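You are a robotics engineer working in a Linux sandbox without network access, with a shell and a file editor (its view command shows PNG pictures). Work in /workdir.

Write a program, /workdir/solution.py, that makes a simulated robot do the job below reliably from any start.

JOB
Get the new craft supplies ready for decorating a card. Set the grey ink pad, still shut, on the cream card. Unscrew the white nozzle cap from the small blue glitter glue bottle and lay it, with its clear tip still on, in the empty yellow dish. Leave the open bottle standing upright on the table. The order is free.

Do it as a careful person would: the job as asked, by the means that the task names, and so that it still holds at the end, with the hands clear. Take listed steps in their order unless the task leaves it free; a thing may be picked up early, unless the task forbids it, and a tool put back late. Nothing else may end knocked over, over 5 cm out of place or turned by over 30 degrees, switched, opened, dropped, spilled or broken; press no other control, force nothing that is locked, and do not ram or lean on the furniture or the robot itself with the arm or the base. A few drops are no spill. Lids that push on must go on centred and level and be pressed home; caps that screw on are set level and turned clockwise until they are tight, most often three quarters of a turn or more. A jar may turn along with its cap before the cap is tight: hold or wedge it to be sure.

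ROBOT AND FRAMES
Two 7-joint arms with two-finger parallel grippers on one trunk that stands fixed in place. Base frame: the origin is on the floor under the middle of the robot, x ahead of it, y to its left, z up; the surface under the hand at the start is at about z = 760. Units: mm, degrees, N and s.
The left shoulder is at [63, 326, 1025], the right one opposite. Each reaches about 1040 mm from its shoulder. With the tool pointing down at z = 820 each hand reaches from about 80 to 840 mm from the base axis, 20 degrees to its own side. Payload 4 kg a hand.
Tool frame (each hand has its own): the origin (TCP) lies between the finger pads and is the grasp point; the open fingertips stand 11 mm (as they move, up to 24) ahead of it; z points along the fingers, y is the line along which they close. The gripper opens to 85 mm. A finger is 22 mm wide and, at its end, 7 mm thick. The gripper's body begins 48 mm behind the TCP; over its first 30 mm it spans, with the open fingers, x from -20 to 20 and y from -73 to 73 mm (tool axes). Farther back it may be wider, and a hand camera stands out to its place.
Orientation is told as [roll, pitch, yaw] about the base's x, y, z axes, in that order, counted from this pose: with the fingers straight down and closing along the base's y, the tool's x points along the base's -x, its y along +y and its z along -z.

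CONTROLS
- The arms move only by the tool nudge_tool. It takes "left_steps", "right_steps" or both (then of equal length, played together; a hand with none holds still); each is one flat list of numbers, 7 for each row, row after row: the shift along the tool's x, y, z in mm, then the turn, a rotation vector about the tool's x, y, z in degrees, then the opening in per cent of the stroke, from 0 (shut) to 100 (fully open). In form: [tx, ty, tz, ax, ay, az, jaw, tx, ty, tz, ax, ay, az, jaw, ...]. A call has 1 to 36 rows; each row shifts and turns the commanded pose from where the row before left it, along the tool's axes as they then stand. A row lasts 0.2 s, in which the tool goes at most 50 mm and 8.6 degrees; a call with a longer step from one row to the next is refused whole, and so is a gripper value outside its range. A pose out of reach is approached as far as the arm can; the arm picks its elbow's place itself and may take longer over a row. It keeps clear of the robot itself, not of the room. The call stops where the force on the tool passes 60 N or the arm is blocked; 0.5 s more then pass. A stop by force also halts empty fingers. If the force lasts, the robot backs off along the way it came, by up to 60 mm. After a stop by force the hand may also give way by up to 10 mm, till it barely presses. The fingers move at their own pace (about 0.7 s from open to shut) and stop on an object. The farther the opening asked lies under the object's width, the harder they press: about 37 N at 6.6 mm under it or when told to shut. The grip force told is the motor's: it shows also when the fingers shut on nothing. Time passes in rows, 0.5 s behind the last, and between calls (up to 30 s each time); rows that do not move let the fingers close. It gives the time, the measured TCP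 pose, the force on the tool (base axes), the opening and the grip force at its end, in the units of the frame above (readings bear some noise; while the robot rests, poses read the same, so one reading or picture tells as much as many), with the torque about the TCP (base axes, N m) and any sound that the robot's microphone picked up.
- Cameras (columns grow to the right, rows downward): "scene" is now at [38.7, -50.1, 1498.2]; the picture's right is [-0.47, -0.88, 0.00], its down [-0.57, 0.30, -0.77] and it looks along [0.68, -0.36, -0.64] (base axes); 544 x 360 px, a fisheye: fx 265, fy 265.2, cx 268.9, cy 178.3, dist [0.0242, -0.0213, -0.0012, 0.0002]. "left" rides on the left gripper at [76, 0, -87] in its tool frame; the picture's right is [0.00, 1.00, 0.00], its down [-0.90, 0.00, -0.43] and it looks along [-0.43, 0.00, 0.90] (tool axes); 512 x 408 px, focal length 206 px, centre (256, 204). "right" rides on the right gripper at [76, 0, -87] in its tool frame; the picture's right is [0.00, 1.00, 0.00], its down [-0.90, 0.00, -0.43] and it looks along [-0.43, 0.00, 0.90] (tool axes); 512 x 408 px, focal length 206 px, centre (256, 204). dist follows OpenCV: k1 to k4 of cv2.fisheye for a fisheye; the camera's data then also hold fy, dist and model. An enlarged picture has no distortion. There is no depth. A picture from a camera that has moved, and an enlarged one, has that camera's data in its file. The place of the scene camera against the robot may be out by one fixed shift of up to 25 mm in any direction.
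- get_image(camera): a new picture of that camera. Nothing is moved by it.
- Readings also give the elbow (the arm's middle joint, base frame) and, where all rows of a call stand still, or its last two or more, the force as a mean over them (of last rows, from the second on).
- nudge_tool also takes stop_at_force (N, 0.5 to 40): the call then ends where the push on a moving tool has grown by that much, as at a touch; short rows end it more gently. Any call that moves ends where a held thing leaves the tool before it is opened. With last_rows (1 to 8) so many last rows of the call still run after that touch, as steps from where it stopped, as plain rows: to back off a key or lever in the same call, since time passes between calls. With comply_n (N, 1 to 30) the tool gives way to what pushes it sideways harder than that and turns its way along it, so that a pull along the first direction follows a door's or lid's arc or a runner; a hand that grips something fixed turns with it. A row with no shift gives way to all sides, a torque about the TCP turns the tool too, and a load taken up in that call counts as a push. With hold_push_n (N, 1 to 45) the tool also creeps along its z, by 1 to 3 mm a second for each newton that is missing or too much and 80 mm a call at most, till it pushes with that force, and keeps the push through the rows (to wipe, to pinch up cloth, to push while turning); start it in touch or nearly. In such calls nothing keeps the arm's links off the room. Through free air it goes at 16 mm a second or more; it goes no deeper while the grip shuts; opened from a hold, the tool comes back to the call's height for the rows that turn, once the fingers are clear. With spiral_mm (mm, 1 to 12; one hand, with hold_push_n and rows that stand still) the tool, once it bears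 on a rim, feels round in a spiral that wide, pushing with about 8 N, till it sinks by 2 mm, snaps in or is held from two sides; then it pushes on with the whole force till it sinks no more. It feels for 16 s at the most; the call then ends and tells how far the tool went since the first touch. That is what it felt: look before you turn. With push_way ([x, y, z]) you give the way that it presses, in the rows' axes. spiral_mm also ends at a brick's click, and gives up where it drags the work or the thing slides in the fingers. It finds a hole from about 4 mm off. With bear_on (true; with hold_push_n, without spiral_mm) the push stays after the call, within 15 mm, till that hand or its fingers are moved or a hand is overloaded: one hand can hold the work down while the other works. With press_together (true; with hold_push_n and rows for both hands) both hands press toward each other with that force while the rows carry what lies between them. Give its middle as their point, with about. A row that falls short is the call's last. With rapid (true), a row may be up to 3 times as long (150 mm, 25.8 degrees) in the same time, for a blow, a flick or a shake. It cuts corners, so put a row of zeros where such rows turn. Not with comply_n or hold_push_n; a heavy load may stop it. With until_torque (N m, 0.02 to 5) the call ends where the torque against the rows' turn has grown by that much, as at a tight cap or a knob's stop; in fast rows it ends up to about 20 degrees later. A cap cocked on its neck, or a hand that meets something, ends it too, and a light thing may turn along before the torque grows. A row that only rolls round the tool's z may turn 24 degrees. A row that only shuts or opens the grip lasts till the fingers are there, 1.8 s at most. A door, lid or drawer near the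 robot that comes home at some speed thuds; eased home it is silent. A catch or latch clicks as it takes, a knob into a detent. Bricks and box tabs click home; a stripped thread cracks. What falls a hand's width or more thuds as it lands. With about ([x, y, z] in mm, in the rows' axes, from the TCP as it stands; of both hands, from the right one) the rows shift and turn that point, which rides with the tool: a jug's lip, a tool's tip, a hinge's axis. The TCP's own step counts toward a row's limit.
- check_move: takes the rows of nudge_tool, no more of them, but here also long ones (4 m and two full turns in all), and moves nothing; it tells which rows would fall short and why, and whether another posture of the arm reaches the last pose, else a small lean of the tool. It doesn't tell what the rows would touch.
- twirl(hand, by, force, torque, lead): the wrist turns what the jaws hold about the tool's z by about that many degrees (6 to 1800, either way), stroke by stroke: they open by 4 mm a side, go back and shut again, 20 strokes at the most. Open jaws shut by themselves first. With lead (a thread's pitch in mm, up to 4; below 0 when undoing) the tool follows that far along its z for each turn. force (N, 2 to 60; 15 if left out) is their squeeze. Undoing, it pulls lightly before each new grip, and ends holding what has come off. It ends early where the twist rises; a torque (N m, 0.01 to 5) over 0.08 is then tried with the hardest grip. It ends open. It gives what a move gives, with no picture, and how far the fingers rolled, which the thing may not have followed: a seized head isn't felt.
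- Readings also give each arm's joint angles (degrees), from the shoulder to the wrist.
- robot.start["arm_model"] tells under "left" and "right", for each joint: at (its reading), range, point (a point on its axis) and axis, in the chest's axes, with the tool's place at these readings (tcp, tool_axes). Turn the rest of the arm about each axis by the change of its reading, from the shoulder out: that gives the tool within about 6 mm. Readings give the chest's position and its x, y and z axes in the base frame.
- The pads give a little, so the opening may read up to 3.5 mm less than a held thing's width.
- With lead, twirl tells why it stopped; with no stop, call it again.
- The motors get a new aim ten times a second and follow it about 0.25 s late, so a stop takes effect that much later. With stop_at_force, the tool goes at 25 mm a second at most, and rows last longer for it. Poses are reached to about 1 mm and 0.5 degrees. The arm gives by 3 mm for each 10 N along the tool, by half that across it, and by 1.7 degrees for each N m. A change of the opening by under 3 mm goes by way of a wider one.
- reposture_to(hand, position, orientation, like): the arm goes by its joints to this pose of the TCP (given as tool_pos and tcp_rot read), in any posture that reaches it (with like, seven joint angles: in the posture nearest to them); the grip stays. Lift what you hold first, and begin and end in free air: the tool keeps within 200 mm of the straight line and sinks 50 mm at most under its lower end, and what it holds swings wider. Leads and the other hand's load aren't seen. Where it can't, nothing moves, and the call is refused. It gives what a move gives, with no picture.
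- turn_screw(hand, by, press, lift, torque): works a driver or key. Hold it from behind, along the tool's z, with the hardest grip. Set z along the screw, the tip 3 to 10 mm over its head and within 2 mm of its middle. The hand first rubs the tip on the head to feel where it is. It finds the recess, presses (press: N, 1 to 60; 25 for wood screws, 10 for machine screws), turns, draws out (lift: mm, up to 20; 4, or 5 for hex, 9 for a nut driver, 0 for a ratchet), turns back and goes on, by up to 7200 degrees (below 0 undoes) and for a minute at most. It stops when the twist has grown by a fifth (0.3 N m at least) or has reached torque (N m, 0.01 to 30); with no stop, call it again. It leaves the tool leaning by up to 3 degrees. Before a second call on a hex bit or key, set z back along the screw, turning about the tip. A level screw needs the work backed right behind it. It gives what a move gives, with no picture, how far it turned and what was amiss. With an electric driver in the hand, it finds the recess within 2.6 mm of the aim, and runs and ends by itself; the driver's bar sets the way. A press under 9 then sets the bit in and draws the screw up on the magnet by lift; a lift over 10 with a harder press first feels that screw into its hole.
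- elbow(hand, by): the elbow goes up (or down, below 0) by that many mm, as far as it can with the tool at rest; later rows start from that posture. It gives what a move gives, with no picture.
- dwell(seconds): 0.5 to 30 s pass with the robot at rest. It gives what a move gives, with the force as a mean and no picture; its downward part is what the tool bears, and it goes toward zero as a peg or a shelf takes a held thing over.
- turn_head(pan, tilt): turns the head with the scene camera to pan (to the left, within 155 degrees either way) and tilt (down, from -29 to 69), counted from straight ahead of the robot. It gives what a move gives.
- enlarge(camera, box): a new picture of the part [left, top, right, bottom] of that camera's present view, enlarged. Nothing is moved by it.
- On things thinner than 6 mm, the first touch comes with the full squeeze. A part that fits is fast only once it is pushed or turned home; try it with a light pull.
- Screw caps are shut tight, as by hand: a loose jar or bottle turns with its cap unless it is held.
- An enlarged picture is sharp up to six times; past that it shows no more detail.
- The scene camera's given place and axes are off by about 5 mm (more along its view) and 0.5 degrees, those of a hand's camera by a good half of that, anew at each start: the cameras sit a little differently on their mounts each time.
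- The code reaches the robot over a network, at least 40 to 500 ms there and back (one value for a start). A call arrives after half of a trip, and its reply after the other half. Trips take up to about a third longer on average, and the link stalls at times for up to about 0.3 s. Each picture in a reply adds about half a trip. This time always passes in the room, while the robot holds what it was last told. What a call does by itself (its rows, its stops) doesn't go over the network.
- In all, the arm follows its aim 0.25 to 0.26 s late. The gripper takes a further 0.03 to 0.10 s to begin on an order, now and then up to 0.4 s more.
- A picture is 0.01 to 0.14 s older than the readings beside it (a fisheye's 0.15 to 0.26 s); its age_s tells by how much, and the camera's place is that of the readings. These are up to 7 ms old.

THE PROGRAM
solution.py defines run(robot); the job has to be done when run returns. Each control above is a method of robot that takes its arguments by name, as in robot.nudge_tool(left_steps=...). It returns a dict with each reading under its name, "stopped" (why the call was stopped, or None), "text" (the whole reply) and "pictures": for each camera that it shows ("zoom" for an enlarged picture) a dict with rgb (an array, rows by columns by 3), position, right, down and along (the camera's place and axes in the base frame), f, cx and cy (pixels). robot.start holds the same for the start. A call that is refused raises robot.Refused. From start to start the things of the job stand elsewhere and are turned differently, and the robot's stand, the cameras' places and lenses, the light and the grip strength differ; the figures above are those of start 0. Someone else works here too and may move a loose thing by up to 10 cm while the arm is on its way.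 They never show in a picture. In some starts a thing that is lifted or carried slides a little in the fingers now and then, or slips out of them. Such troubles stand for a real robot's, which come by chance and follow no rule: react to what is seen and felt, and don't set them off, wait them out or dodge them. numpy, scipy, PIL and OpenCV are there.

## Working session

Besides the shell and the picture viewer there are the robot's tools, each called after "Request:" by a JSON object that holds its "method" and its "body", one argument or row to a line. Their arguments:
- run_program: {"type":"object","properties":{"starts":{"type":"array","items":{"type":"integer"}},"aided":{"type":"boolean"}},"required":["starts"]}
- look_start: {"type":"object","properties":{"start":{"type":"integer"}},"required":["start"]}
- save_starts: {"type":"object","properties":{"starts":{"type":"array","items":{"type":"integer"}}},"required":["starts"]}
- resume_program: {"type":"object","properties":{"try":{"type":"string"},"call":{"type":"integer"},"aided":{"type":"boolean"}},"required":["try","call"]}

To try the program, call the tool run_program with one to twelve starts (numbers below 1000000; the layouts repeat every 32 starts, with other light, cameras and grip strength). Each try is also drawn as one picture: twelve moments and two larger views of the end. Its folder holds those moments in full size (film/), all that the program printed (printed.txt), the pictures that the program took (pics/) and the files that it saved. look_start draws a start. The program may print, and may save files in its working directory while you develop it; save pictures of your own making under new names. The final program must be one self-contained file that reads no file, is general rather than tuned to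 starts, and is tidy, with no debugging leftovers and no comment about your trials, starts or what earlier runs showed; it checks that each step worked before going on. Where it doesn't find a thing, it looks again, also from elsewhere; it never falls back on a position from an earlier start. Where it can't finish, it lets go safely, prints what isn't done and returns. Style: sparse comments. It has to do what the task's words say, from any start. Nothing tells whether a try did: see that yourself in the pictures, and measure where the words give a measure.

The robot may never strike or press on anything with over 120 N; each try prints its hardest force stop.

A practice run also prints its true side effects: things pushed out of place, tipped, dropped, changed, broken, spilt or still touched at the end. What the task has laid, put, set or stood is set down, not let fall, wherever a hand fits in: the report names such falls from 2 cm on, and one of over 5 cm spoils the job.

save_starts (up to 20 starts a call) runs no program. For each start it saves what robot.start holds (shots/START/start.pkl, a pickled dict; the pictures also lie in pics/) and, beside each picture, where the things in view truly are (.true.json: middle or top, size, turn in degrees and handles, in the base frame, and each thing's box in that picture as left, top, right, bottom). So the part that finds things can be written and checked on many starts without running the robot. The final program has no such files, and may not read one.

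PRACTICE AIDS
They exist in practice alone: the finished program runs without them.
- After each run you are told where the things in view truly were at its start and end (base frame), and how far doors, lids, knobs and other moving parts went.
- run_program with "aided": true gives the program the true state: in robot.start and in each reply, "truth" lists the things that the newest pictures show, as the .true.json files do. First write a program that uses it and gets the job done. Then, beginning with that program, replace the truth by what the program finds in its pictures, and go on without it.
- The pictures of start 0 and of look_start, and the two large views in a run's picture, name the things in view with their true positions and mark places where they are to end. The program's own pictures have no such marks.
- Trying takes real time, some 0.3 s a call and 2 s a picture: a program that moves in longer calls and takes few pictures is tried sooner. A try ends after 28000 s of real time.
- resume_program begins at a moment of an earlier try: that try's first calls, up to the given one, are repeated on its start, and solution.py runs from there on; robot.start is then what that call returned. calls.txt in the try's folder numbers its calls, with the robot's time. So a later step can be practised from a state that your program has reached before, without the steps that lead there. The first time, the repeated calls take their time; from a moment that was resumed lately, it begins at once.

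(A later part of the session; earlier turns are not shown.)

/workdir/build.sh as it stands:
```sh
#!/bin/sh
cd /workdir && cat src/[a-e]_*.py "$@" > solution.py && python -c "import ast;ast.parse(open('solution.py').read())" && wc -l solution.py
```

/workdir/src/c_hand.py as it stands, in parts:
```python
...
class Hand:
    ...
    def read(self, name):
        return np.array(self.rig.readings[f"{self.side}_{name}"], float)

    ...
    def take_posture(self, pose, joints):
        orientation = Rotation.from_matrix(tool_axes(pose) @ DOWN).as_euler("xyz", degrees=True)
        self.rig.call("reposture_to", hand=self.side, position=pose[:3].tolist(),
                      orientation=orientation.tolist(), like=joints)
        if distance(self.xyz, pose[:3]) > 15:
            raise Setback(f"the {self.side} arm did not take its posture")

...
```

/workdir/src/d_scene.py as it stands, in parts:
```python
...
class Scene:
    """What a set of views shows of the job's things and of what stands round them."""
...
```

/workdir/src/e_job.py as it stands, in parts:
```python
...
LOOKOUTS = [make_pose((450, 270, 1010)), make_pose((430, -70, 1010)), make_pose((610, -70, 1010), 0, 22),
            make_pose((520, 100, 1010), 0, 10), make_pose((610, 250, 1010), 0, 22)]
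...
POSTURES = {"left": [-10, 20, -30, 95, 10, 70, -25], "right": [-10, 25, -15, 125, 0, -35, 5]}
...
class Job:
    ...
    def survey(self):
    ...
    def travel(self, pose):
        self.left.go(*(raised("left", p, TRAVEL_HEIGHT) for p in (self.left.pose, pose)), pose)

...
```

```bash
cd /workdir && cat src/e_job.py
```

```text
# ---------------------------------------------------------------- the job

LOOKOUTS = [make_pose((450, 270, 1010)), make_pose((430, -70, 1010)), make_pose((610, -70, 1010), 0, 22),
            make_pose((520, 100, 1010), 0, 10), make_pose((610, 250, 1010), 0, 22)]
MORE_LOOKOUTS = [make_pose((x, y, 930), 0, lean) for x, y, lean in
                 ((700, 160, 25), (680, -60, 30), (540, -120, 10), (540, 60, 0), (400, -120, 0), (380, 80, 0),
                  (380, 280, 0), (540, 300, 0))]
LEFT_WAIT, RIGHT_WAIT = make_pose((520, 330, 1010)), make_pose((640, -350, 1030), 10, 65)
POSTURES = {"left": [-10, 20, -30, 95, 10, 70, -25], "right": [-10, 25, -15, 125, 0, -35, 5]}
TRAVEL_HEIGHT = TABLE + 180

# What the left hand holds: its width, its hull in the tool frame, the heading and lean to set it down with,
# and the heights of all else.
Load = namedtuple("Load", "width points angles obstacles")


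def recheck_bottle(view, xy):
    found = fit_bottle(view, xy)[0]
    capped, opened = fit_bottle(view, found.xy, 0.5, 3)
    if capped.score < max(0.3, opened.score) or distance(found.xy, xy) > 12:
        raise Setback("no capped bottle stands where it was")
    return capped.xy


def recheck_flat(view, thing, finder):
    found = [t for t in finder(view, thing.xy, 220) if distance(t.xy, thing.xy) < 130 and t.tint > PINK]
    return max(found, key=lambda t: t.score, default=None)


class Job:
    def __init__(self, robot):
        rig = Rig(robot)
        self.left, self.right = Hand(rig, "left"), Hand(rig, "right")
        self.ready = set()
        self.scene = self.first_scene = self.load = self.let_go_at = None
        self.cap_off = False

    # ---- looking

    def get_ready(self):
        for hand, pose in ((self.right, RIGHT_WAIT), (self.left, LOOKOUTS[0])):
            if hand.side not in self.ready:
                try:
                    hand.take_posture(pose, POSTURES[hand.side])
                except Setback:
                    hand.go(shifted(hand.pose, (20, np.sign(pose[1]) * 60), up=20))
                    raise
                self.ready.add(hand.side)

    def survey(self):
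        scene = Scene()
        self.look_from(scene, LOOKOUTS)
        self.scene, self.first_scene = scene, self.first_scene or scene
        if self.let_go_at is not None and not scene.pad:
            scene.tipped_pad = self.search(PAD_TIPPED)
        if not ((scene.pad or scene.tipped_pad) and scene.card and scene.dish and scene.bottle):
            self.look_from(scene, MORE_LOOKOUTS)
        if scene.card and not scene.pad_on_card() and scene.cards[-1].tint > scene.card.tint + PINK:
            self.look_from(scene, [make_pose((*card.xy - (50, 0), TRAVEL_HEIGHT - 30), 0, 15) for card in scene.cards])
        if self.cap_off:
            scene.cap = self.search([CAP_STANDING, CAP_LYING])

    def look_from(self, scene, poses):
        for pose in poses:
            if in_reach("left", pose):
                self.travel(pose)
                scene.add(self.left.look())
        scene.identify()

    def look_round(self, spot):
        """Close views of a spot from three sides."""
        obstacles, views = self.scene.obstacles(), []
        for offset in ((-20, 60), (-100, 0), (-20, -60)):
            poses = (make_pose((*spot + offset, TABLE + 100), -10, lean) for lean in (0, 15, 30))
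            pose = next((pose for pose in poses if in_reach("left", pose) and pose[0] > 200), None)
            if pose is not None:
                self.travel(shifted(pose, up=intrusion(obstacles, STROKE, [shifted(pose, up=-15)])))
                views.append(self.left.look())
        return views

    def search(self, shapes):
        """Looks closely at what is new on the table, until something has one of the shapes."""
        for spot in self.scene.novelties(self.first_scene, self.let_go_at):
            views, thing = self.look_round(spot), Thing(spot, 0, 0)
            for _ in range(2 if len(views) > 1 else 0):
                thing = fit_shapes(views, self.scene.marks, thing.xy, shapes, range(0, 360, 10))
            if thing.score > 0.45:
                return thing
        return None

    def recheck(self, thing):
        view = self.left.look()
        if thing.shape is PAD_UPRIGHT:
            found = fit_pad(view, thing.xy)
            good = found.score > 0.55 and found.tint < GREEN and abs(wrap(found.yaw - thing.yaw)) < 15
        else:
            found = fit_shapes([view], self.scene.marks, thing.xy, [thing.shape], thing.yaw + np.arange(-9, 10, 3))
            good = found.score > 0.25
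        if not good or distance(found.xy, thing.xy) > 12:
            raise Setback("the thing to pick up is not where it was")
        return found

    # ---- getting about

    def travel(self, pose):
        self.left.go(*(raised("left", p, TRAVEL_HEIGHT) for p in (self.left.pose, pose)), pose)

    def stand_back(self):
        """Leaves both hands empty and clear, with nothing let fall."""
        left, right = self.left, self.right
        right_at_work = "right" in self.ready and distance(right.xyz, RIGHT_WAIT[:3]) > 20
        if self.load and left.holds(self.load.width):
            if right_at_work:
                self.part_hands()
            self.put_aside()
        else:
            if self.load:
                self.load, self.let_go_at = None, left.xyz[:2]
            if left.xyz[2] < TABLE + 90:
                if left.read("grasp_force") > 2:
                    left.grip(left.width + 14)
                left.feel(shifted(left.pose, back=15), 10)
                left.nudge(left.rows([shifted(left.pose, back=70)], 30))
            if right_at_work:
                self.travel(LEFT_WAIT)
                self.release_bottle()
        left.grip(STROKE)

    # ---- carrying with the left hand

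    def pick(self, thing, goal):
        left, obstacles = self.left, self.scene.obstacles(without=thing)
        grip = plan_grasp(thing, obstacles, goal)
        base = TABLE + DISH_FLOOR * self.scene.lies_in_dish(thing)

        def grasp(back=0.0):
            return shifted(grasp_pose(thing.xy, grip.width, wrap(thing.yaw + grip.turn), grip.lean, base), back=back)

        left.grip(grip.width + 20)
        self.travel(grasp(back=80))
        thing = self.recheck(thing)
        left.go(grasp(back=45), pace=15)
        left.creep(grasp())
        thing = self.recheck(thing)
        left.creep(grasp())
        self.take(grip.width, placed(thing.shape, thing.xy, thing.yaw, base), (grasp()[3], grip.last_lean), obstacles)

    def take(self, width, hull, angles, obstacles):
        self.left.grip(width - GENTLE)
        self.load = Load(width, (hull - self.left.xyz) @ self.left.axes, angles, obstacles)
        self.check_load()

    def check_load(self):
        if not self.left.holds(self.load.width):
            raise Setback(f"the fingers, {self.left.width:.0f} mm apart, have no hold of the thing")

    def load_hull(self):
        """The load's hull from the TCP, in base axes, as it is to be set down."""
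        return self.load.points @ tool_axes(make_pose((0, 0, 0), *self.load.angles)).T

    def rest_pose(self, xy, base=TABLE):
        """Where the left hand is when its load rests at xy."""
        hull = self.load_hull()
        return make_pose((*xy - hull[:, :2].mean(0), base - hull[:, 2].min()), *self.load.angles)

    def carry(self, rest):
        start, goal, obstacles = self.left.pose, shifted(rest, up=CARRY_HEIGHT), self.load.obstacles
        points = np.vstack([underside(round(self.load.width), *np.rint(goal[3:])), self.load_hull()])
        via, z = plan_route(obstacles, self.scene.taken(obstacles), start, goal, points)
        self.left.go(make_pose((*start[:2], z), *start[3:]),
                     *(make_pose((*xy, z), *goal[3:]) for xy in (start[:2], via, goal[:2])), pace=14)
        self.check_load()

    def deliver(self, target, finder, rest_at):
        """Carries the load to a card or dish, following it if it has been moved, and sets it down."""
        ahead = unit(self.load.angles[0])
        for attempt in range(4):
            for back in (50, 150, -60):
                lookout = shifted(rest_at(target), -back * ahead)
                if in_reach("left", shifted(lookout, up=CARRY_HEIGHT)):
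                    self.carry(lookout)
                    found = recheck_flat(self.left.look(), target, finder)
                    if found:
                        break
            else:
                break
            steady, target = attempt > 0 and distance(found.xy, target.xy) < 8, found
            self.carry(rest_at(target))
            found = recheck_flat(self.left.look(), target, finder)
            if distance(found.xy, target.xy) < 15 if found else steady:
                return self.set_down(rest_at(target))
        raise Setback("the place to set it down is not where it was")

    def set_down(self, rest):
        left = self.left
        for force in (3, 5, 8):
            self.check_load()
            left.feel(shifted(rest, up=-8), force, pace=3)
            if left.xyz[2] < rest[2] + 7:
                break
        left.grip(self.load.width + 16)
        self.load, self.let_go_at = None, left.xyz[:2]
        left.go(shifted(left.pose, back=80), pace=20)

    def put_aside(self):
        left, load = self.left, self.load
        self.load = load._replace(angles=(SWING_HEADING, load.angles[1]))
        rest = self.rest_pose(plan_free_spot(load.obstacles, self.scene.taken(load.obstacles), left.xyz[:2], load.width))
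        try:
            self.carry(rest)
        except Setback:
            self.load = load._replace(angles=left.pose[3:])
            rest = self.rest_pose(left.xyz[:2] + self.load_hull()[:, :2].mean(0))
        self.set_down(rest)

    def tip_back(self, thing):
        """Turns a tipped thing onto its next face, or first moves it to where there is room for that."""
        self.pick(thing, thing.xy)
        self.put_aside()

    # ---- the ink pad

    def move_pad(self):
        def rest_at(card):
            return self.rest_pose(plan_spot_on_card(self.load.obstacles, card, self.rest_pose, self.load.width))

        self.pick(self.scene.pad, self.scene.card.xy)
        self.deliver(self.scene.card, find_cards, rest_at)

    # ---- the bottle and its cap

    def open_bottle(self):
        scene, right = self.scene, self.right
        xy = scene.bottle.xy
        heading, spot = plan_hold(scene, scene.obstacles(without=scene.bottle))
        self.travel(LEFT_WAIT)
        for away in (150, 60):
            right.go(hold_pose(xy, heading, away))
            xy = recheck_bottle(right.look(), xy)
        right.grip(52)
        right.go(hold_pose(xy, heading, 40), pace=10)
        xy = self.take_bottle(xy, heading)
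        if distance(spot, scene.bottle.xy) > 1:
            right.go(shifted(right.pose, up=3), shifted(hold_pose(spot, heading), up=3), pace=10)
            right.feel(shifted(right.pose, up=-10), 3, pace=2)
            right.grip(52)
            xy = self.take_bottle(spot, heading)
        scene.bottle = scene.bottle._replace(xy=xy)
        self.unscrew(xy, heading)
        self.part_hands()
        self.lay_cap()

    def take_bottle(self, xy, heading):
        right = self.right
        right.creep(hold_pose(xy, heading))
        xy = recheck_bottle(right.look(), xy)
        right.creep(hold_pose(xy, heading))
        right.grip(BOTTLE_WIDTH - FIRM)
        if not right.holds(BOTTLE_WIDTH):
            raise Setback("the right hand has no hold of the bottle")
        return xy

    def unscrew(self, xy, heading):
        """Turns the cap a quarter at a time, until a light pull lifts it off."""
        left = self.left
        left.grip(40)
        above = cap_pose(xy, heading, up=45)
        left.go(shifted(above, 110 * unit(heading + 110), up=50), shifted(above, 30 * unit(heading + 110)), above)
        xy = recheck_bottle(left.look(), xy)
        left.grip(32)
        left.go(cap_pose(xy, heading - 45, up=40))
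        rise = THREAD_PITCH / 4
        for stroke in range(10):
            up = min(stroke, 4) * rise
            left.creep(cap_pose(xy, heading - 45, up))
            left.grip(CAP_WIDTH - FIRM)
            if not (left.holds(CAP_WIDTH) and self.right.holds(BOTTLE_WIDTH)):
                raise Setback("the hands have no hold of the cap and the bottle")
            if left.nudge([left.row(up=rise / 10, turn=9)] * 10):
                raise Setback("the hand met something while it turned the cap")
            if self.pull_cap():
                self.cap_off = True
                foot = left.xyz[2] - 1.5 - fingertip(CAP_WIDTH)
                return self.take(CAP_WIDTH, placed(CAP_STANDING, left.xyz[:2], 0, foot), (-20, 0), self.scene.obstacles())
            left.grip(32)
            left.go(cap_pose(xy, heading - 45, up + rise))
        raise Setback("the cap does not come off")

    def pull_cap(self):
        """Lifts the cap in short steps, and gives way again if the thread still holds it."""
        left, step = self.left, 3.0
        still = [left.row()] * 4
        left.nudge(still)
        rest = left.read("ft_force")[2]
        for count in range(1, 7):
            left.nudge([left.row(up=step)] + still)
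            if rest - left.read("ft_force")[2] > 3:
                left.nudge([left.row(up=-step)] * count)
                return False
        return True

    def part_hands(self):
        self.left.go(shifted(self.left.pose, SIDESTEP * unit(self.right.pose[3] + 90)), pace=8)
        self.release_bottle()

    def release_bottle(self):
        right = self.right
        if right.xyz[2] < TABLE + 60:
            if right.holds(BOTTLE_WIDTH):
                right.feel(shifted(right.pose, up=-8), 3, pace=2)
            right.grip(52)
            right.go(shifted(right.pose, -60 * unit(right.pose[3]), up=60), pace=15)
        pose = right.pose
        right.go(shifted(pose, -80 * unit(pose[3] + 30), up=max(TRAVEL_HEIGHT + 20 - pose[2], 0)), RIGHT_WAIT)
        right.grip(STROKE)

    def fetch_cap(self):
        self.pick(self.scene.cap, self.scene.cap.xy)
        self.load = self.load._replace(angles=(-20, min(self.load.angles[1], 12)))
        self.lay_cap()

    def lay_cap(self):
        self.check_load()
        self.deliver(self.scene.dish, find_dishes, lambda dish: self.rest_pose(dish.xy, TABLE + DISH_FLOOR))

    # ---- what is left

    def open_steps(self):
        """What is not done, each with the step that would do it, if its things have been found."""
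        scene, steps = self.scene, {}
        if scene.tipped_pad and not scene.pad:
            steps["the grey ink pad has tipped over"] = partial(self.tip_back, scene.tipped_pad)
        elif not scene.pad_on_card():
            steps["the grey ink pad is not on the cream card"] = scene.pad and scene.card and self.move_pad
        if not self.cap_off or scene.capped and not scene.cap:
            steps["the cap is not off the bottle"] = scene.bottle and scene.dish and self.open_bottle
        elif scene.cap and scene.cap.shape is CAP_LYING:
            steps["the cap has tipped over"] = partial(self.tip_back, scene.cap)
        elif not scene.lies_in_dish(scene.cap):
            steps["the cap is not in the yellow dish"] = scene.cap and scene.dish and self.fetch_cap
        if not scene.bottle:
            steps["the bottle is not seen standing upright"] = None
        return steps


def run(robot):
    job, tries = Job(robot), Counter()
    missing = {"the table was not looked over": None}
    for _ in range(24):
        try:
            job.get_ready()
            job.stand_back()
            job.survey()
            missing = job.open_steps()
            # Where no step can be taken, the table gets one more look.
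            name = next((name for name, step in missing.items() if step and tries[name] < 6), None)
            if name is None and (not missing or tries[None]):
                break
            tries[name] += 1
            if name:
                missing[name]()
        except Setback as why:
            print(f"Setback: {why}.")
    with suppress(Setback):
        job.stand_back()
    print("Not done: " + "; ".join(missing) + "." if missing else "Done.")
```

```bash
cd /workdir && cat tmp/dev.py tmp/summ.py tmp/exp2.py; ls runs | tail -30
```

```text
# ---- development log
import pickle, inspect, traceback
_LOG = open("dev.txt", "w")
_call, _look, _survey = Rig.call, Hand.look, Job.survey
_STATE = dict(n=0, views=[], truth={})
_KEEP = ("ink pad", "ink pad lid", "card blank", "glitter glue bottle", "sorting dish", "nozzle cap")
def _f(a): return ",".join("%.1f" % x for x in np.ravel(a))
def _logged(self, control, **k):
    where = ">".join(f.function for f in inspect.stack()[1:6][::-1] if not f.function.startswith(("_", "<", "nudge", "run", "go", "call")))
    reply = _call(self, control, **k)
    _STATE["n"] += 1
    side = k.get("camera") or k.get("hand") or ("left" if "left_steps" in k else "right")
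    r = self.readings
    text = f"{_STATE['n']} {where} {side[0]}"
    if control != "get_image":
        text += f" t{r['time']} p {_f(r[side + '_tool_pos'])} r {_f(r[side + '_tcp_rot'])} F {_f(r[side + '_ft_force'])} T {r[side + '_wrist_torque'][2]} w {r[side + '_width']} g {r[side + '_grasp_force']} J {[round(j) for j in r[side + '_joint angles']]}"
        if "unscrew" in where: text += f" | R {_f(r['right_tool_pos'])} F {_f(r['right_ft_force'])}"
        if reply.get("stopped"): text += " STOP " + reply["stopped"][8:75].replace("the force on the tool changed by as much as was", "touch")
        text += "".join(" SOUND " + l for l in reply["text"].split("\n") if "sound" in l.lower() or "heard" in l.lower())
    for t in reply.get("truth", []):
        if t["name"] in _KEEP or "tip" in t["name"]:
            c = np.array([*t.get("centre", t.get("top")), (t.get('tilt') or 0) / 5], float)
            old = _STATE["truth"].setdefault(t["name"], [])
            if not any(np.linalg.norm(c - o) < 3 for o in old):
                old.append(c)
                text += f" [{t['name']} {c[:3].astype(int).tolist()} y{t.get('yaw')} t{t.get('tilt')}]"
    _STATE["last"] = reply.get("truth")
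    print(text, file=_LOG, flush=True)
    return reply
def _looked(self):
    v = _look(self)
    where = ">".join(f.function for f in inspect.stack()[1:3][::-1])
    with open("views.pkl", "ab") as f:
        pickle.dump(v.__dict__ | dict(rgb=np.uint8(v.rgb), n=_STATE["n"], where=where, truth=_STATE["last"], pose=self.pose), f)
    return v
def _surveyed(self):
    _survey(self); s = self.scene
    text = "SCENE " + " ".join(f"{k}={t and (_f(t.xy), round(float(t.yaw)), round(float(t.score), 2), round(float(t.tint), 3))}" for k in ("pad", "card", "dish", "bottle", "cap", "tipped_pad") for t in [getattr(s, k, None)]) + f" capped={s.capped} views={len(s.views)}"
    print(text, file=_LOG, flush=True)
def _setback(self, *a):
    Exception.__init__(self, *a)
    print("SETBACK", *a, file=_LOG, flush=True)
Rig.call, Hand.look, Job.survey, Setback.__init__ = _logged, _looked, _surveyed, _setback

_fit_shapes = fit_shapes
def fit_shapes(views, marks, near, shapes, yaws):
    t = _fit_shapes(views, marks, near, shapes, yaws)
    print("FIT", len(views), "near", _f(near), "->", _f(t.xy), round(float(t.yaw)), round(float(t.score), 2), [i for i, s in enumerate(PAD_TIPPED + [CAP_STANDING, CAP_LYING]) if s is t.shape], file=_LOG, flush=True)
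    return t
import sys,re,glob,numpy as np
for d in sorted(sum((glob.glob(a) for a in sys.argv[1:]),[]),key=lambda d:int(d.split('start')[1])):
    L=open(d+'/dev.txt').read().split('\n');H={}
    for l in L:
        for n,c,y,t in re.findall(r'\[([a-z ]+) \[([-\d, ]+)\] y(\S+) t(\S+)\]',l): H.setdefault(n,[]).append((eval(c),t))
    cap=H.get('nozzle cap',[None])[-1];dish=H.get('sorting dish',[None])[-1]
    S=[(L[i-1].split()[0],l[8:60]) for i,l in enumerate(L) if l.startswith('SETBACK')]
    print(d.split('/')[-1],'cap',cap,'dish',dish and dish[0][:2],'n',{k[:6]:len(v) for k,v in H.items() if k in('card blank','sorting dish')},len(S),S[:3])

# dev: tip the pad on purpose once, and drop the cap on its side once
_move_pad, _lay = Job.move_pad, Job.lay_cap
def _mp(self):
    if not _STATE.get("tipped"):
        _STATE["tipped"] = True
        self.scene.tipped_pad = self.scene.pad
        self.lifted = pad = self.scene.pad
        self.pick(pad, self.scene.obstacles(without=pad), pad.xy, (12, 22, 32))
        self.load = self.load._replace(angles=(TURN_HEADING + 30, self.load.angles[1]))
        self.put_aside(lambda spot: [grasp_pose(spot + (15, -15), PAD_SIZE[0], TURN_HEADING, TURN_FROM)])
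        self.stand_back(); self.survey()
        self.scene.tipped_pad = self.scene.pad
        return self.turn_pad()
    _move_pad(self)
def _lc(self, obstacles):
    if not _STATE.get("dropped"):
        _STATE["dropped"] = True
        self.load = self.load._replace(angles=(-20, 50))
        return self.put_aside(lambda spot: [])
    _lay(self, obstacles)
Job.move_pad, Job.lay_cap = _mp, _lc
010_start22
010_start28
010_start30
010_start31
010_start4
010_start5
010_start6
010_start7
010_start9
011_start0
011_start7
012_start0
012_start10
012_start4
012_start5
012_start6
012_start9
013_start14
013_start16
013_start17
013_start18
013_start19
013_start20
013_start21
013_start23
013_start24
013_start25
014_start7
015_start26
015_start27
```

```bash
cd /workdir && python - <<'E'
import re
p='src/e_job.py';s=open(p).read()
s=s.replace('''    def survey(self):
        scene = Scene()
''','''    def survey(self):
        self.travel(LOOKOUTS[0])
        if np.abs(self.left.read("joint angles") - POSTURES["left"]).max() > 40:
            self.left.take_posture(LOOKOUTS[0], POSTURES["left"])
        scene = Scene()
''')
open(p,'w').write(s)
E
./build.sh tmp/dev.py
```

```text
1243 solution.py
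```

Request:
{"method": "run_program", "body": {
  "starts": [7,23,29,33,38,56],
  "aided": true
}}

```text
start 7: the program ran to its end; ended at 245 s after 133 calls; force stops 0; side effects: none; picture: runs/016_start7/film.png
truly, at the start (base frame, mm): ink pad middle [630.0, -17.0, 769.0], turned -108.0 degrees; card blank middle [360.0, -112.0, 760.0], turned 53.0 degrees; glitter glue bottle middle [689.0, 2.0, 787.0], turned -32.0 degrees; sorting dish top [314.0, -55.0, 765.0], turned 99.0 degrees; beaded stick pin middle [518.0, 147.0, 812.0], turned -90.0 degrees; beaded stick pin middle [518.0, 177.0, 812.0], turned -90.0 degrees; beaded stick pin middle [518.0, 207.0, 812.0], turned -90.0 degrees; tassel pack lid middle [522.0, -237.0, 769.0], turned to -0.0 degrees (shut 0.0, open 168.0); tassel chain middle [507.0, -206.0, 764.0], turned to 0.0 degrees (shut 0.0, open 75.0); tassel chain middle [509.0, -215.0, 764.0], turned to 0.0 degrees (shut 0.0, open 75.0); tassel chain middle [526.0, -207.0, 764.0], turned to 0.0 degrees (shut 0.0, open 75.0); tassel chain middle [529.0, -198.0, 764.0], turned to 0.0 degrees (shut 0.0, open 75.0); tassel chain middle [505.0, -226.0, 764.0], turned to 0.0 degrees (shut 0.0, open 75.0); tassel chain middle [527.0, -216.0, 764.0], turned to 0.0 degrees (shut 0.0, open 75.0); tassel chain middle [524.0, -227.0, 764.0], turned to 0.0 degrees (shut 0.0, open 75.0); tassel chain middle [526.0, -236.0, 764.0], turned to 0.0 degrees (shut 0.0, open 75.0)
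truly, at the end (base frame, mm): card blank middle [360.0, -112.0, 760.0], turned 53.0 degrees; glitter glue bottle middle [671.0, 2.0, 787.0], turned -33.0 degrees; sorting dish top [314.0, -55.0, 765.0], turned 99.0 degrees; tip cap middle [314.0, -55.0, 784.0], turned -92.0 degrees; nozzle cap middle [314.0, -55.0, 776.0], turned -92.0 degrees; ink pad lid middle [374.0, -122.0, 778.0], turned -108.0 degrees; sorting dish middle [314.0, -55.0, 771.0], turned 99.0 degrees; ink pad lid middle [380.0, -201.0, 778.0], turned -90.0 degrees; ink pad middle [380.0, -200.0, 769.0], turned -90.0 degrees; charm stand middle [508.0, -420.0, 826.0], turned -90.0 degrees; tassel pack middle [540.0, -236.0, 762.0], turned -93.0 degrees; plastic shopping bag middle [849.0, -373.0, 769.0]; resin bottle cap middle [515.0, -610.0, 833.0], turned -90.0 degrees; stick pin stand middle [502.0, 162.0, 780.0], turned -90.0 degrees; UV resin bottle middle [515.0, -610.0, 801.0], turned -90.0 degrees; UV resin lamp middle [635.0, -715.0, 789.0], turned -90.0 degrees
truly, parts that move: tassel pack lid turns from 0 (shut) to 168 (open) degrees: -0 at the start, -0 to -0 on the way, -0 at the end; tassel chain turns from 0 (shut) to 75 (open) degrees: 0 at the start, 0 to 0 on the way, 0 at the end; tassel chain turns from 0 (shut) to 75 (open) degrees: 0 at the start, 0 to 0 on the way, 0 at the end; tassel chain turns from 0 (shut) to 75 (open) degrees: 0 at the start, 0 to 0 on the way, 0 at the end; tassel chain turns from 0 (shut) to 75 (open) degrees: 0 at the start, 0 to 0 on the way, 0 at the end; tassel chain turns from 0 (shut) to 75 (open) degrees: 0 at the start, 0 to 0 on the way, 0 at the end; tassel chain turns from 0 (shut) to 75 (open) degrees: 0 at the start, 0 to 0 on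 the way, 0 at the end; tassel chain turns from 0 (shut) to 75 (open) degrees: 0 at the start, 0 to 0 on the way, 0 at the end
Done.

start 23: the program ran to its end; ended at 257 s after 133 calls; force stops 0; side effects: none; picture: runs/016_start23/film.png
truly, at the start (base frame, mm): ink pad middle [680.0, 83.0, 769.0], turned -108.0 degrees; card blank middle [532.0, 7.0, 760.0], turned 2.0 degrees; glitter glue bottle middle [739.0, 102.0, 787.0], turned -32.0 degrees; sorting dish top [382.0, 41.0, 764.0], turned 167.0 degrees; tassel pack lid middle [572.0, -137.0, 769.0], turned to -0.0 degrees (shut 0.0, open 168.0); tassel chain middle [555.0, -154.0, 764.0], turned to 0.0 degrees (shut 0.0, open 75.0); tassel chain middle [556.0, -163.0, 764.0], turned to 0.0 degrees (shut 0.0, open 75.0); tassel chain middle [557.0, -135.0, 764.0], turned to 0.0 degrees (shut 0.0, open 75.0); tassel chain middle [555.0, -126.0, 764.0], turned to 0.0 degrees (shut 0.0, open 75.0); tassel chain middle [573.0, -155.0, 764.0], turned to 0.0 degrees (shut 0.0, open 75.0); tassel chain middle [559.0, -115.0, 764.0], turned to 0.0 degrees (shut 0.0, open 75.0); tassel chain middle [571.0, -173.0, 764.0], turned to 0.0 degrees (shut 0.0, open 75.0); tassel chain middle [575.0, -164.0, 764.0], turned to 0.0 degrees (shut 0.0, open 75.0); tassel chain middle [577.0, -146.0, 764.0], turned to 0.0 degrees (shut 0.0, open 75.0); tassel chain middle [576.0, -136.0, 764.0], turned to 0.0 degrees (shut 0.0, open 75.0); tassel chain middle [574.0, -127.0, 764.0], turned to 0.0 degrees (shut 0.0, open 75.0)
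truly, at the end (base frame, mm): card blank middle [532.0, 7.0, 760.0], turned 2.0 degrees; glitter glue bottle middle [721.0, 104.0, 787.0], turned -30.0 degrees; sorting dish top [382.0, 41.0, 764.0], turned 167.0 degrees; tip cap middle [382.0, 42.0, 784.0], turned -92.0 degrees; nozzle cap middle [382.0, 42.0, 775.0], turned -92.0 degrees; sorting dish middle [382.0, 41.0, 770.0], turned 167.0 degrees; ink pad lid middle [430.0, -100.0, 777.0], turned -90.0 degrees; ink pad middle [430.0, -100.0, 769.0], turned -90.0 degrees; tassel chain middle [555.0, -126.0, 764.0], turned to 0.0 degrees (shut 0.0, open 75.0); tassel chain middle [557.0, -135.0, 764.0], turned to 0.0 degrees (shut 0.0, open 75.0); charm stand middle [558.0, -320.0, 826.0], turned -90.0 degrees; tassel chain middle [574.0, -127.0, 764.0], turned to 0.0 degrees (shut 0.0, open 75.0); tassel pack lid middle [572.0, -137.0, 769.0], turned to -0.0 degrees (shut 0.0, open 168.0); resin bottle cap middle [565.0, -510.0, 833.0], turned -90.0 degrees; tassel pack middle [590.0, -136.0, 762.0], turned -93.0 degrees; UV resin bottle middle [565.0, -510.0, 801.0], turned -90.0 degrees
truly, parts that move: tassel pack lid turns from 0 (shut) to 168 (open) degrees: -0 at the start, -0 to -0 on the way, -0 at the end; tassel chain turns from 0 (shut) to 75 (open) degrees: 0 at the start, 0 to 0 on the way, 0 at the end; tassel chain turns from 0 (shut) to 75 (open) degrees: 0 at the start, 0 to 0 on the way, 0 at the end; tassel chain turns from 0 (shut) to 75 (open) degrees: 0 at the start, 0 to 0 on the way, 0 at the end; tassel chain turns from 0 (shut) to 75 (open) degrees: 0 at the start, 0 to 0 on the way, 0 at the end; tassel chain turns from 0 (shut) to 75 (open) degrees: 0 at the start, 0 to 0 on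 the way, 0 at the end; tassel chain turns from 0 (shut) to 75 (open) degrees: 0 at the start, 0 to 0 on the way, 0 at the end; tassel chain turns from 0 (shut) to 75 (open) degrees: 0 at the start, 0 to 0 on the way, 0 at the end
Done.

start 29: the program ran to its end; ended at 308 s after 139 calls; force stops 0; side effects: none; picture: runs/016_start29/film.png
truly, at the start (base frame, mm): ink pad middle [680.0, -17.0, 769.0], turned -108.0 degrees; card blank middle [566.0, -68.0, 760.0], turned 14.0 degrees; glitter glue bottle middle [739.0, 2.0, 787.0], turned -32.0 degrees; sorting dish top [387.0, -76.0, 764.0], turned -24.0 degrees; beaded stick pin middle [568.0, 177.0, 812.0], turned -90.0 degrees; beaded stick pin middle [568.0, 147.0, 812.0], turned -90.0 degrees; beaded stick pin middle [568.0, 207.0, 812.0], turned -90.0 degrees; ink pad lid middle [430.0, -200.0, 777.0], turned -90.0 degrees; ink pad middle [430.0, -200.0, 769.0], turned -90.0 degrees; tassel pack lid middle [572.0, -237.0, 769.0], turned to -0.0 degrees (shut 0.0, open 168.0); tassel chain middle [553.0, -272.0, 764.0], turned to 0.0 degrees (shut 0.0, open 75.0); tassel chain middle [575.0, -264.0, 764.0], turned to 0.0 degrees (shut 0.0, open 75.0); tassel pack middle [590.0, -236.0, 762.0], turned -93.0 degrees; bag clasp middle [549.0, -315.0, 761.0], turned -78.0 degrees; stick pin stand middle [552.0, 162.0, 780.0], turned -90.0 degrees; rubber stamp middle [545.0, 275.0, 774.0], turned -84.0 degrees
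truly, at the end (base frame, mm): card blank middle [566.0, -68.0, 760.0], turned 14.0 degrees; glitter glue bottle middle [701.0, 41.0, 787.0], turned -32.0 degrees; sorting dish top [387.0, -76.0, 764.0], turned -24.0 degrees; tip cap middle [386.0, -77.0, 784.0], turned -96.0 degrees; nozzle cap middle [386.0, -77.0, 775.0], turned -96.0 degrees; sorting dish middle [387.0, -76.0, 770.0], turned -24.0 degrees; ink pad lid middle [430.0, -200.0, 777.0], turned -90.0 degrees; ink pad middle [430.0, -200.0, 769.0], turned -90.0 degrees; ink pad lid middle [567.0, -68.0, 778.0], turned -108.0 degrees; tassel pack lid middle [572.0, -237.0, 769.0], turned to -0.0 degrees (shut 0.0, open 168.0); tassel chain middle [577.0, -246.0, 764.0], turned to 0.0 degrees (shut 0.0, open 75.0); charm stand middle [558.0, -420.0, 826.0], turned -90.0 degrees; chain tassel middle [588.0, -255.0, 764.0], turned -93.0 degrees; tassel pack middle [590.0, -236.0, 762.0], turned -93.0 degrees; bag clasp middle [614.0, -322.0, 761.0], turned -115.0 degrees; UV resin bottle middle [565.0, -610.0, 801.0], turned -90.0 degrees
truly, parts that move: tassel pack lid turns from 0 (shut) to 168 (open) degrees: -0 at the start, -0 to -0 on the way, -0 at the end; tassel chain turns from 0 (shut) to 75 (open) degrees: 0 at the start, 0 to 0 on the way, 0 at the end; tassel chain turns from 0 (shut) to 75 (open) degrees: 0 at the start, 0 to 0 on the way, 0 at the end; clasp gate turns from 0 (shut) to 32 (open) degrees: -0 at the start, -0 to -0 on the way, -0 at the end; clasp swivel turns from 0 (shut) to 360 (open) degrees: 0 at the start, 0 to 0 on the way, 0 at the end; tassel chain turns from 0 (shut) to 75 (open) degrees: 0 at the start, 0 to 0 on the way, 0 at the end; tassel chain turns from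 0 (shut) to 75 (open) degrees: 0 at the start, 0 to 0 on the way, 0 at the end; tassel chain turns from 0 (shut) to 75 (open) degrees: 0 at the start, 0 to 0 on the way, 0 at the end
Done.

start 33: the program ran to its end; ended at 290 s after 140 calls; force stops 0; side effects: none; picture: runs/016_start33/film.png
truly, at the start (base frame, mm): ink pad middle [680.0, 83.0, 769.0], turned -108.0 degrees; card blank middle [521.0, -6.0, 760.0], turned -99.0 degrees; glitter glue bottle middle [739.0, 102.0, 787.0], turned -32.0 degrees; sorting dish top [342.0, 248.0, 764.0], turned 122.0 degrees; tassel pack lid middle [572.0, -137.0, 769.0], turned to -0.0 degrees (shut 0.0, open 168.0); tassel chain middle [557.0, -106.0, 764.0], turned to 0.0 degrees (shut 0.0, open 75.0); tassel chain middle [557.0, -135.0, 764.0], turned to 0.0 degrees (shut 0.0, open 75.0); tassel chain middle [576.0, -107.0, 764.0], turned to 0.0 degrees (shut 0.0, open 75.0); tassel chain middle [574.0, -127.0, 764.0], turned to 0.0 degrees (shut 0.0, open 75.0); tassel chain middle [577.0, -116.0, 764.0], turned to 0.0 degrees (shut 0.0, open 75.0); tassel chain middle [579.0, -98.0, 764.0], turned to 0.0 degrees (shut 0.0, open 75.0); tassel chain middle [555.0, -154.0, 764.0], turned to 0.0 degrees (shut 0.0, open 75.0); tassel chain middle [576.0, -136.0, 764.0], turned to 0.0 degrees (shut 0.0, open 75.0); tassel chain middle [577.0, -146.0, 764.0], turned to 0.0 degrees (shut 0.0, open 75.0); tassel chain middle [556.0, -163.0, 764.0], turned to 0.0 degrees (shut 0.0, open 75.0); ink pad lid middle [430.0, -100.0, 777.0], turned -90.0 degrees
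truly, at the end (base frame, mm): card blank middle [521.0, -7.0, 760.0], turned -98.0 degrees; glitter glue bottle middle [723.0, 102.0, 787.0], turned -32.0 degrees; sorting dish top [342.0, 248.0, 764.0], turned 122.0 degrees; tip cap middle [344.0, 246.0, 784.0], turned -92.0 degrees; nozzle cap middle [344.0, 246.0, 775.0], turned -92.0 degrees; sorting dish middle [342.0, 248.0, 770.0], turned 122.0 degrees; charm stand middle [558.0, -320.0, 826.0], turned -90.0 degrees; resin bottle cap middle [565.0, -510.0, 833.0], turned -90.0 degrees; ink pad lid middle [522.0, -9.0, 778.0], turned -108.0 degrees; bag clasp middle [614.0, -222.0, 761.0], turned -115.0 degrees; UV resin bottle middle [565.0, -510.0, 801.0], turned -90.0 degrees; ink pad lid middle [430.0, -100.0, 777.0], turned -90.0 degrees; tassel chain middle [553.0, -172.0, 764.0], turned to 0.0 degrees (shut 0.0, open 75.0); rubber stamp middle [549.0, 423.0, 774.0], turned -98.0 degrees; tassel chain middle [556.0, -163.0, 764.0], turned to 0.0 degrees (shut 0.0, open 75.0); tassel chain middle [573.0, -155.0, 764.0], turned to 0.0 degrees (shut 0.0, open 75.0)
truly, parts that move: tassel pack lid turns from 0 (shut) to 168 (open) degrees: -0 at the start, -0 to -0 on the way, -0 at the end; tassel chain turns from 0 (shut) to 75 (open) degrees: 0 at the start, 0 to 0 on the way, 0 at the end; tassel chain turns from 0 (shut) to 75 (open) degrees: 0 at the start, 0 to 0 on the way, 0 at the end; tassel chain turns from 0 (shut) to 75 (open) degrees: 0 at the start, 0 to 0 on the way, 0 at the end; tassel chain turns from 0 (shut) to 75 (open) degrees: 0 at the start, 0 to 0 on the way, 0 at the end; tassel chain turns from 0 (shut) to 75 (open) degrees: 0 at the start, 0 to 0 on the way, 0 at the end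; tassel chain turns from 0 (shut) to 75 (open) degrees: 0 at the start, 0 to 0 on the way, 0 at the end; tassel chain turns from 0 (shut) to 75 (open) degrees: 0 at the start, 0 to 0 on the way, 0 at the end
Done.

start 38: the program ran to its end; ended at 649 s after 365 calls; force stops 0; side effects: glitter glue/cap tipped; picture: runs/016_start38/film.png
truly, at the start (base frame, mm): ink pad middle [680.0, -17.0, 769.0], turned -108.0 degrees; card blank middle [550.0, -102.0, 760.0], turned -110.0 degrees; glitter glue bottle middle [739.0, 2.0, 787.0], turned -32.0 degrees; sorting dish top [412.0, -2.0, 764.0], turned -174.0 degrees; beaded stick pin middle [568.0, 177.0, 812.0], turned -90.0 degrees; beaded stick pin middle [568.0, 207.0, 812.0], turned -90.0 degrees; beaded stick pin middle [568.0, 147.0, 812.0], turned -90.0 degrees; stick pin stand middle [552.0, 162.0, 780.0], turned -90.0 degrees; rubber stamp middle [545.0, 275.0, 774.0], turned -84.0 degrees; ink pad lid middle [430.0, -200.0, 777.0], turned -90.0 degrees; flower charm middle [637.0, 202.0, 766.0], turned -61.0 degrees; rubber stamp middle [549.0, 323.0, 774.0], turned -98.0 degrees; tassel chain middle [557.0, -206.0, 764.0], turned to 0.0 degrees (shut 0.0, open 75.0); tassel chain middle [555.0, -226.0, 764.0], turned to 0.0 degrees (shut 0.0, open 75.0); tassel chain middle [559.0, -215.0, 764.0], turned to 0.0 degrees (shut 0.0, open 75.0); tassel pack lid middle [572.0, -237.0, 769.0], turned to -0.0 degrees (shut 0.0, open 168.0)
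truly, at the end (base frame, mm): ink pad middle [550.0, -103.0, 770.0], turned -108.0 degrees; card blank middle [550.0, -102.0, 760.0], turned -110.0 degrees; glitter glue bottle middle [681.0, 0.0, 787.0], turned -32.0 degrees; sorting dish top [412.0, -2.0, 764.0], turned -174.0 degrees; nozzle cap middle [475.0, 96.0, 769.0], turned -179.0 degrees; sorting dish middle [412.0, -2.0, 770.0], turned -174.0 degrees; tip cap middle [482.0, 92.0, 766.0], turned -179.0 degrees; beaded stick pin middle [568.0, 147.0, 812.0], turned -90.0 degrees; pin clutch middle [590.0, 108.0, 763.0], turned -81.0 degrees; stick pin stand middle [552.0, 162.0, 780.0], turned -90.0 degrees; ink pad lid middle [550.0, -103.0, 778.0], turned -108.0 degrees; pin clutch middle [589.0, 129.0, 763.0], turned -87.0 degrees; pin clutch middle [593.0, 146.0, 763.0], turned -90.0 degrees; stick pin blank middle [631.0, 115.0, 763.0], turned -81.0 degrees; stick pin blank middle [631.0, 132.0, 763.0], turned -87.0 degrees; ink pad lid middle [430.0, -200.0, 777.0], turned -90.0 degrees
truly, parts that move: tassel chain turns from 0 (shut) to 75 (open) degrees: 0 at the start, 0 to 0 on the way, 0 at the end; tassel chain turns from 0 (shut) to 75 (open) degrees: 0 at the start, 0 to 0 on the way, 0 at the end; tassel chain turns from 0 (shut) to 75 (open) degrees: 0 at the start, 0 to 0 on the way, 0 at the end; tassel pack lid turns from 0 (shut) to 168 (open) degrees: -0 at the start, -0 to -0 on the way, -0 at the end; tassel chain turns from 0 (shut) to 75 (open) degrees: 0 at the start, 0 to 0 on the way, 0 at the end; tassel chain turns from 0 (shut) to 75 (open) degrees: 0 at the start, 0 to 0 on the way, 0 at the end; tassel chain turns from 0 (shut) to 75 (open) degrees: 0 at the start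, 0 to 0 on the way, 0 at the end; tassel chain turns from 0 (shut) to 75 (open) degrees: 0 at the start, 0 to 0 on the way, 0 at the end
Setback: the left hand did not get there: out of reach.
Setback: the left hand did not get there: out of reach.
Setback: the left hand did not get there: out of reach.
Not done: the cap has tipped over.

start 56: the program ran to its end; ended at 283 s after 130 calls; force stops 0; side effects: none; picture: runs/016_start56/film.png
truly, at the start (base frame, mm): ink pad middle [630.0, 33.0, 769.0], turned -108.0 degrees; card blank middle [424.0, -34.0, 760.0], turned -6.0 degrees; glitter glue bottle middle [689.0, 52.0, 787.0], turned -32.0 degrees; sorting dish top [265.0, 47.0, 764.0], turned 122.0 degrees; beaded stick pin middle [518.0, 257.0, 812.0], turned -90.0 degrees; beaded stick pin middle [518.0, 227.0, 812.0], turned -90.0 degrees; beaded stick pin middle [518.0, 197.0, 812.0], turned -90.0 degrees; tassel pack lid middle [522.0, -187.0, 769.0], turned to -0.0 degrees (shut 0.0, open 168.0); tassel chain middle [529.0, -148.0, 764.0], turned to 0.0 degrees (shut 0.0, open 75.0); tassel chain middle [526.0, -157.0, 764.0], turned to 0.0 degrees (shut 0.0, open 75.0); tassel chain middle [511.0, -147.0, 764.0], turned to 0.0 degrees (shut 0.0, open 75.0); tassel chain middle [507.0, -156.0, 764.0], turned to 0.0 degrees (shut 0.0, open 75.0); tassel chain middle [527.0, -166.0, 764.0], turned to 0.0 degrees (shut 0.0, open 75.0); tassel chain middle [509.0, -165.0, 764.0], turned to 0.0 degrees (shut 0.0, open 75.0); tassel chain middle [524.0, -177.0, 764.0], turned to 0.0 degrees (shut 0.0, open 75.0); tassel chain middle [505.0, -176.0, 764.0], turned to 0.0 degrees (shut 0.0, open 75.0)
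truly, at the end (base frame, mm): card blank middle [424.0, -34.0, 760.0], turned -6.0 degrees; glitter glue bottle middle [689.0, 54.0, 787.0], turned -31.0 degrees; sorting dish top [265.0, 47.0, 764.0], turned 122.0 degrees; tip cap middle [266.0, 47.0, 784.0], turned -95.0 degrees; nozzle cap middle [266.0, 47.0, 775.0], turned -95.0 degrees; sorting dish middle [265.0, 47.0, 770.0], turned 122.0 degrees; ink pad lid middle [380.0, -150.0, 777.0], turned -90.0 degrees; ink pad middle [380.0, -150.0, 769.0], turned -90.0 degrees; charm stand middle [508.0, -370.0, 826.0], turned -90.0 degrees; resin bottle cap middle [515.0, -560.0, 833.0], turned -90.0 degrees; chain tassel middle [542.0, -196.0, 764.0], turned -93.0 degrees; tassel chain middle [527.0, -196.0, 764.0], turned to 0.0 degrees (shut 0.0, open 75.0); tassel pack middle [540.0, -186.0, 762.0], turned -93.0 degrees; chain tassel middle [541.0, -187.0, 764.0], turned -93.0 degrees; tassel pack lid middle [522.0, -187.0, 769.0], turned to -0.0 degrees (shut 0.0, open 168.0); plastic shopping bag middle [849.0, -323.0, 769.0]
truly, parts that move: tassel pack lid turns from 0 (shut) to 168 (open) degrees: -0 at the start, -0 to -0 on the way, -0 at the end; tassel chain turns from 0 (shut) to 75 (open) degrees: 0 at the start, 0 to 0 on the way, 0 at the end; tassel chain turns from 0 (shut) to 75 (open) degrees: 0 at the start, 0 to 0 on the way, 0 at the end; tassel chain turns from 0 (shut) to 75 (open) degrees: 0 at the start, 0 to 0 on the way, 0 at the end; tassel chain turns from 0 (shut) to 75 (open) degrees: 0 at the start, 0 to 0 on the way, 0 at the end; tassel chain turns from 0 (shut) to 75 (open) degrees: 0 at the start, 0 to 0 on the way, 0 at the end; tassel chain turns from 0 (shut) to 75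 (open) degrees: 0 at the start, 0 to 0 on the way, 0 at the end; tassel chain turns from 0 (shut) to 75 (open) degrees: 0 at the start, 0 to 0 on the way, 0 at the end
Done.
```

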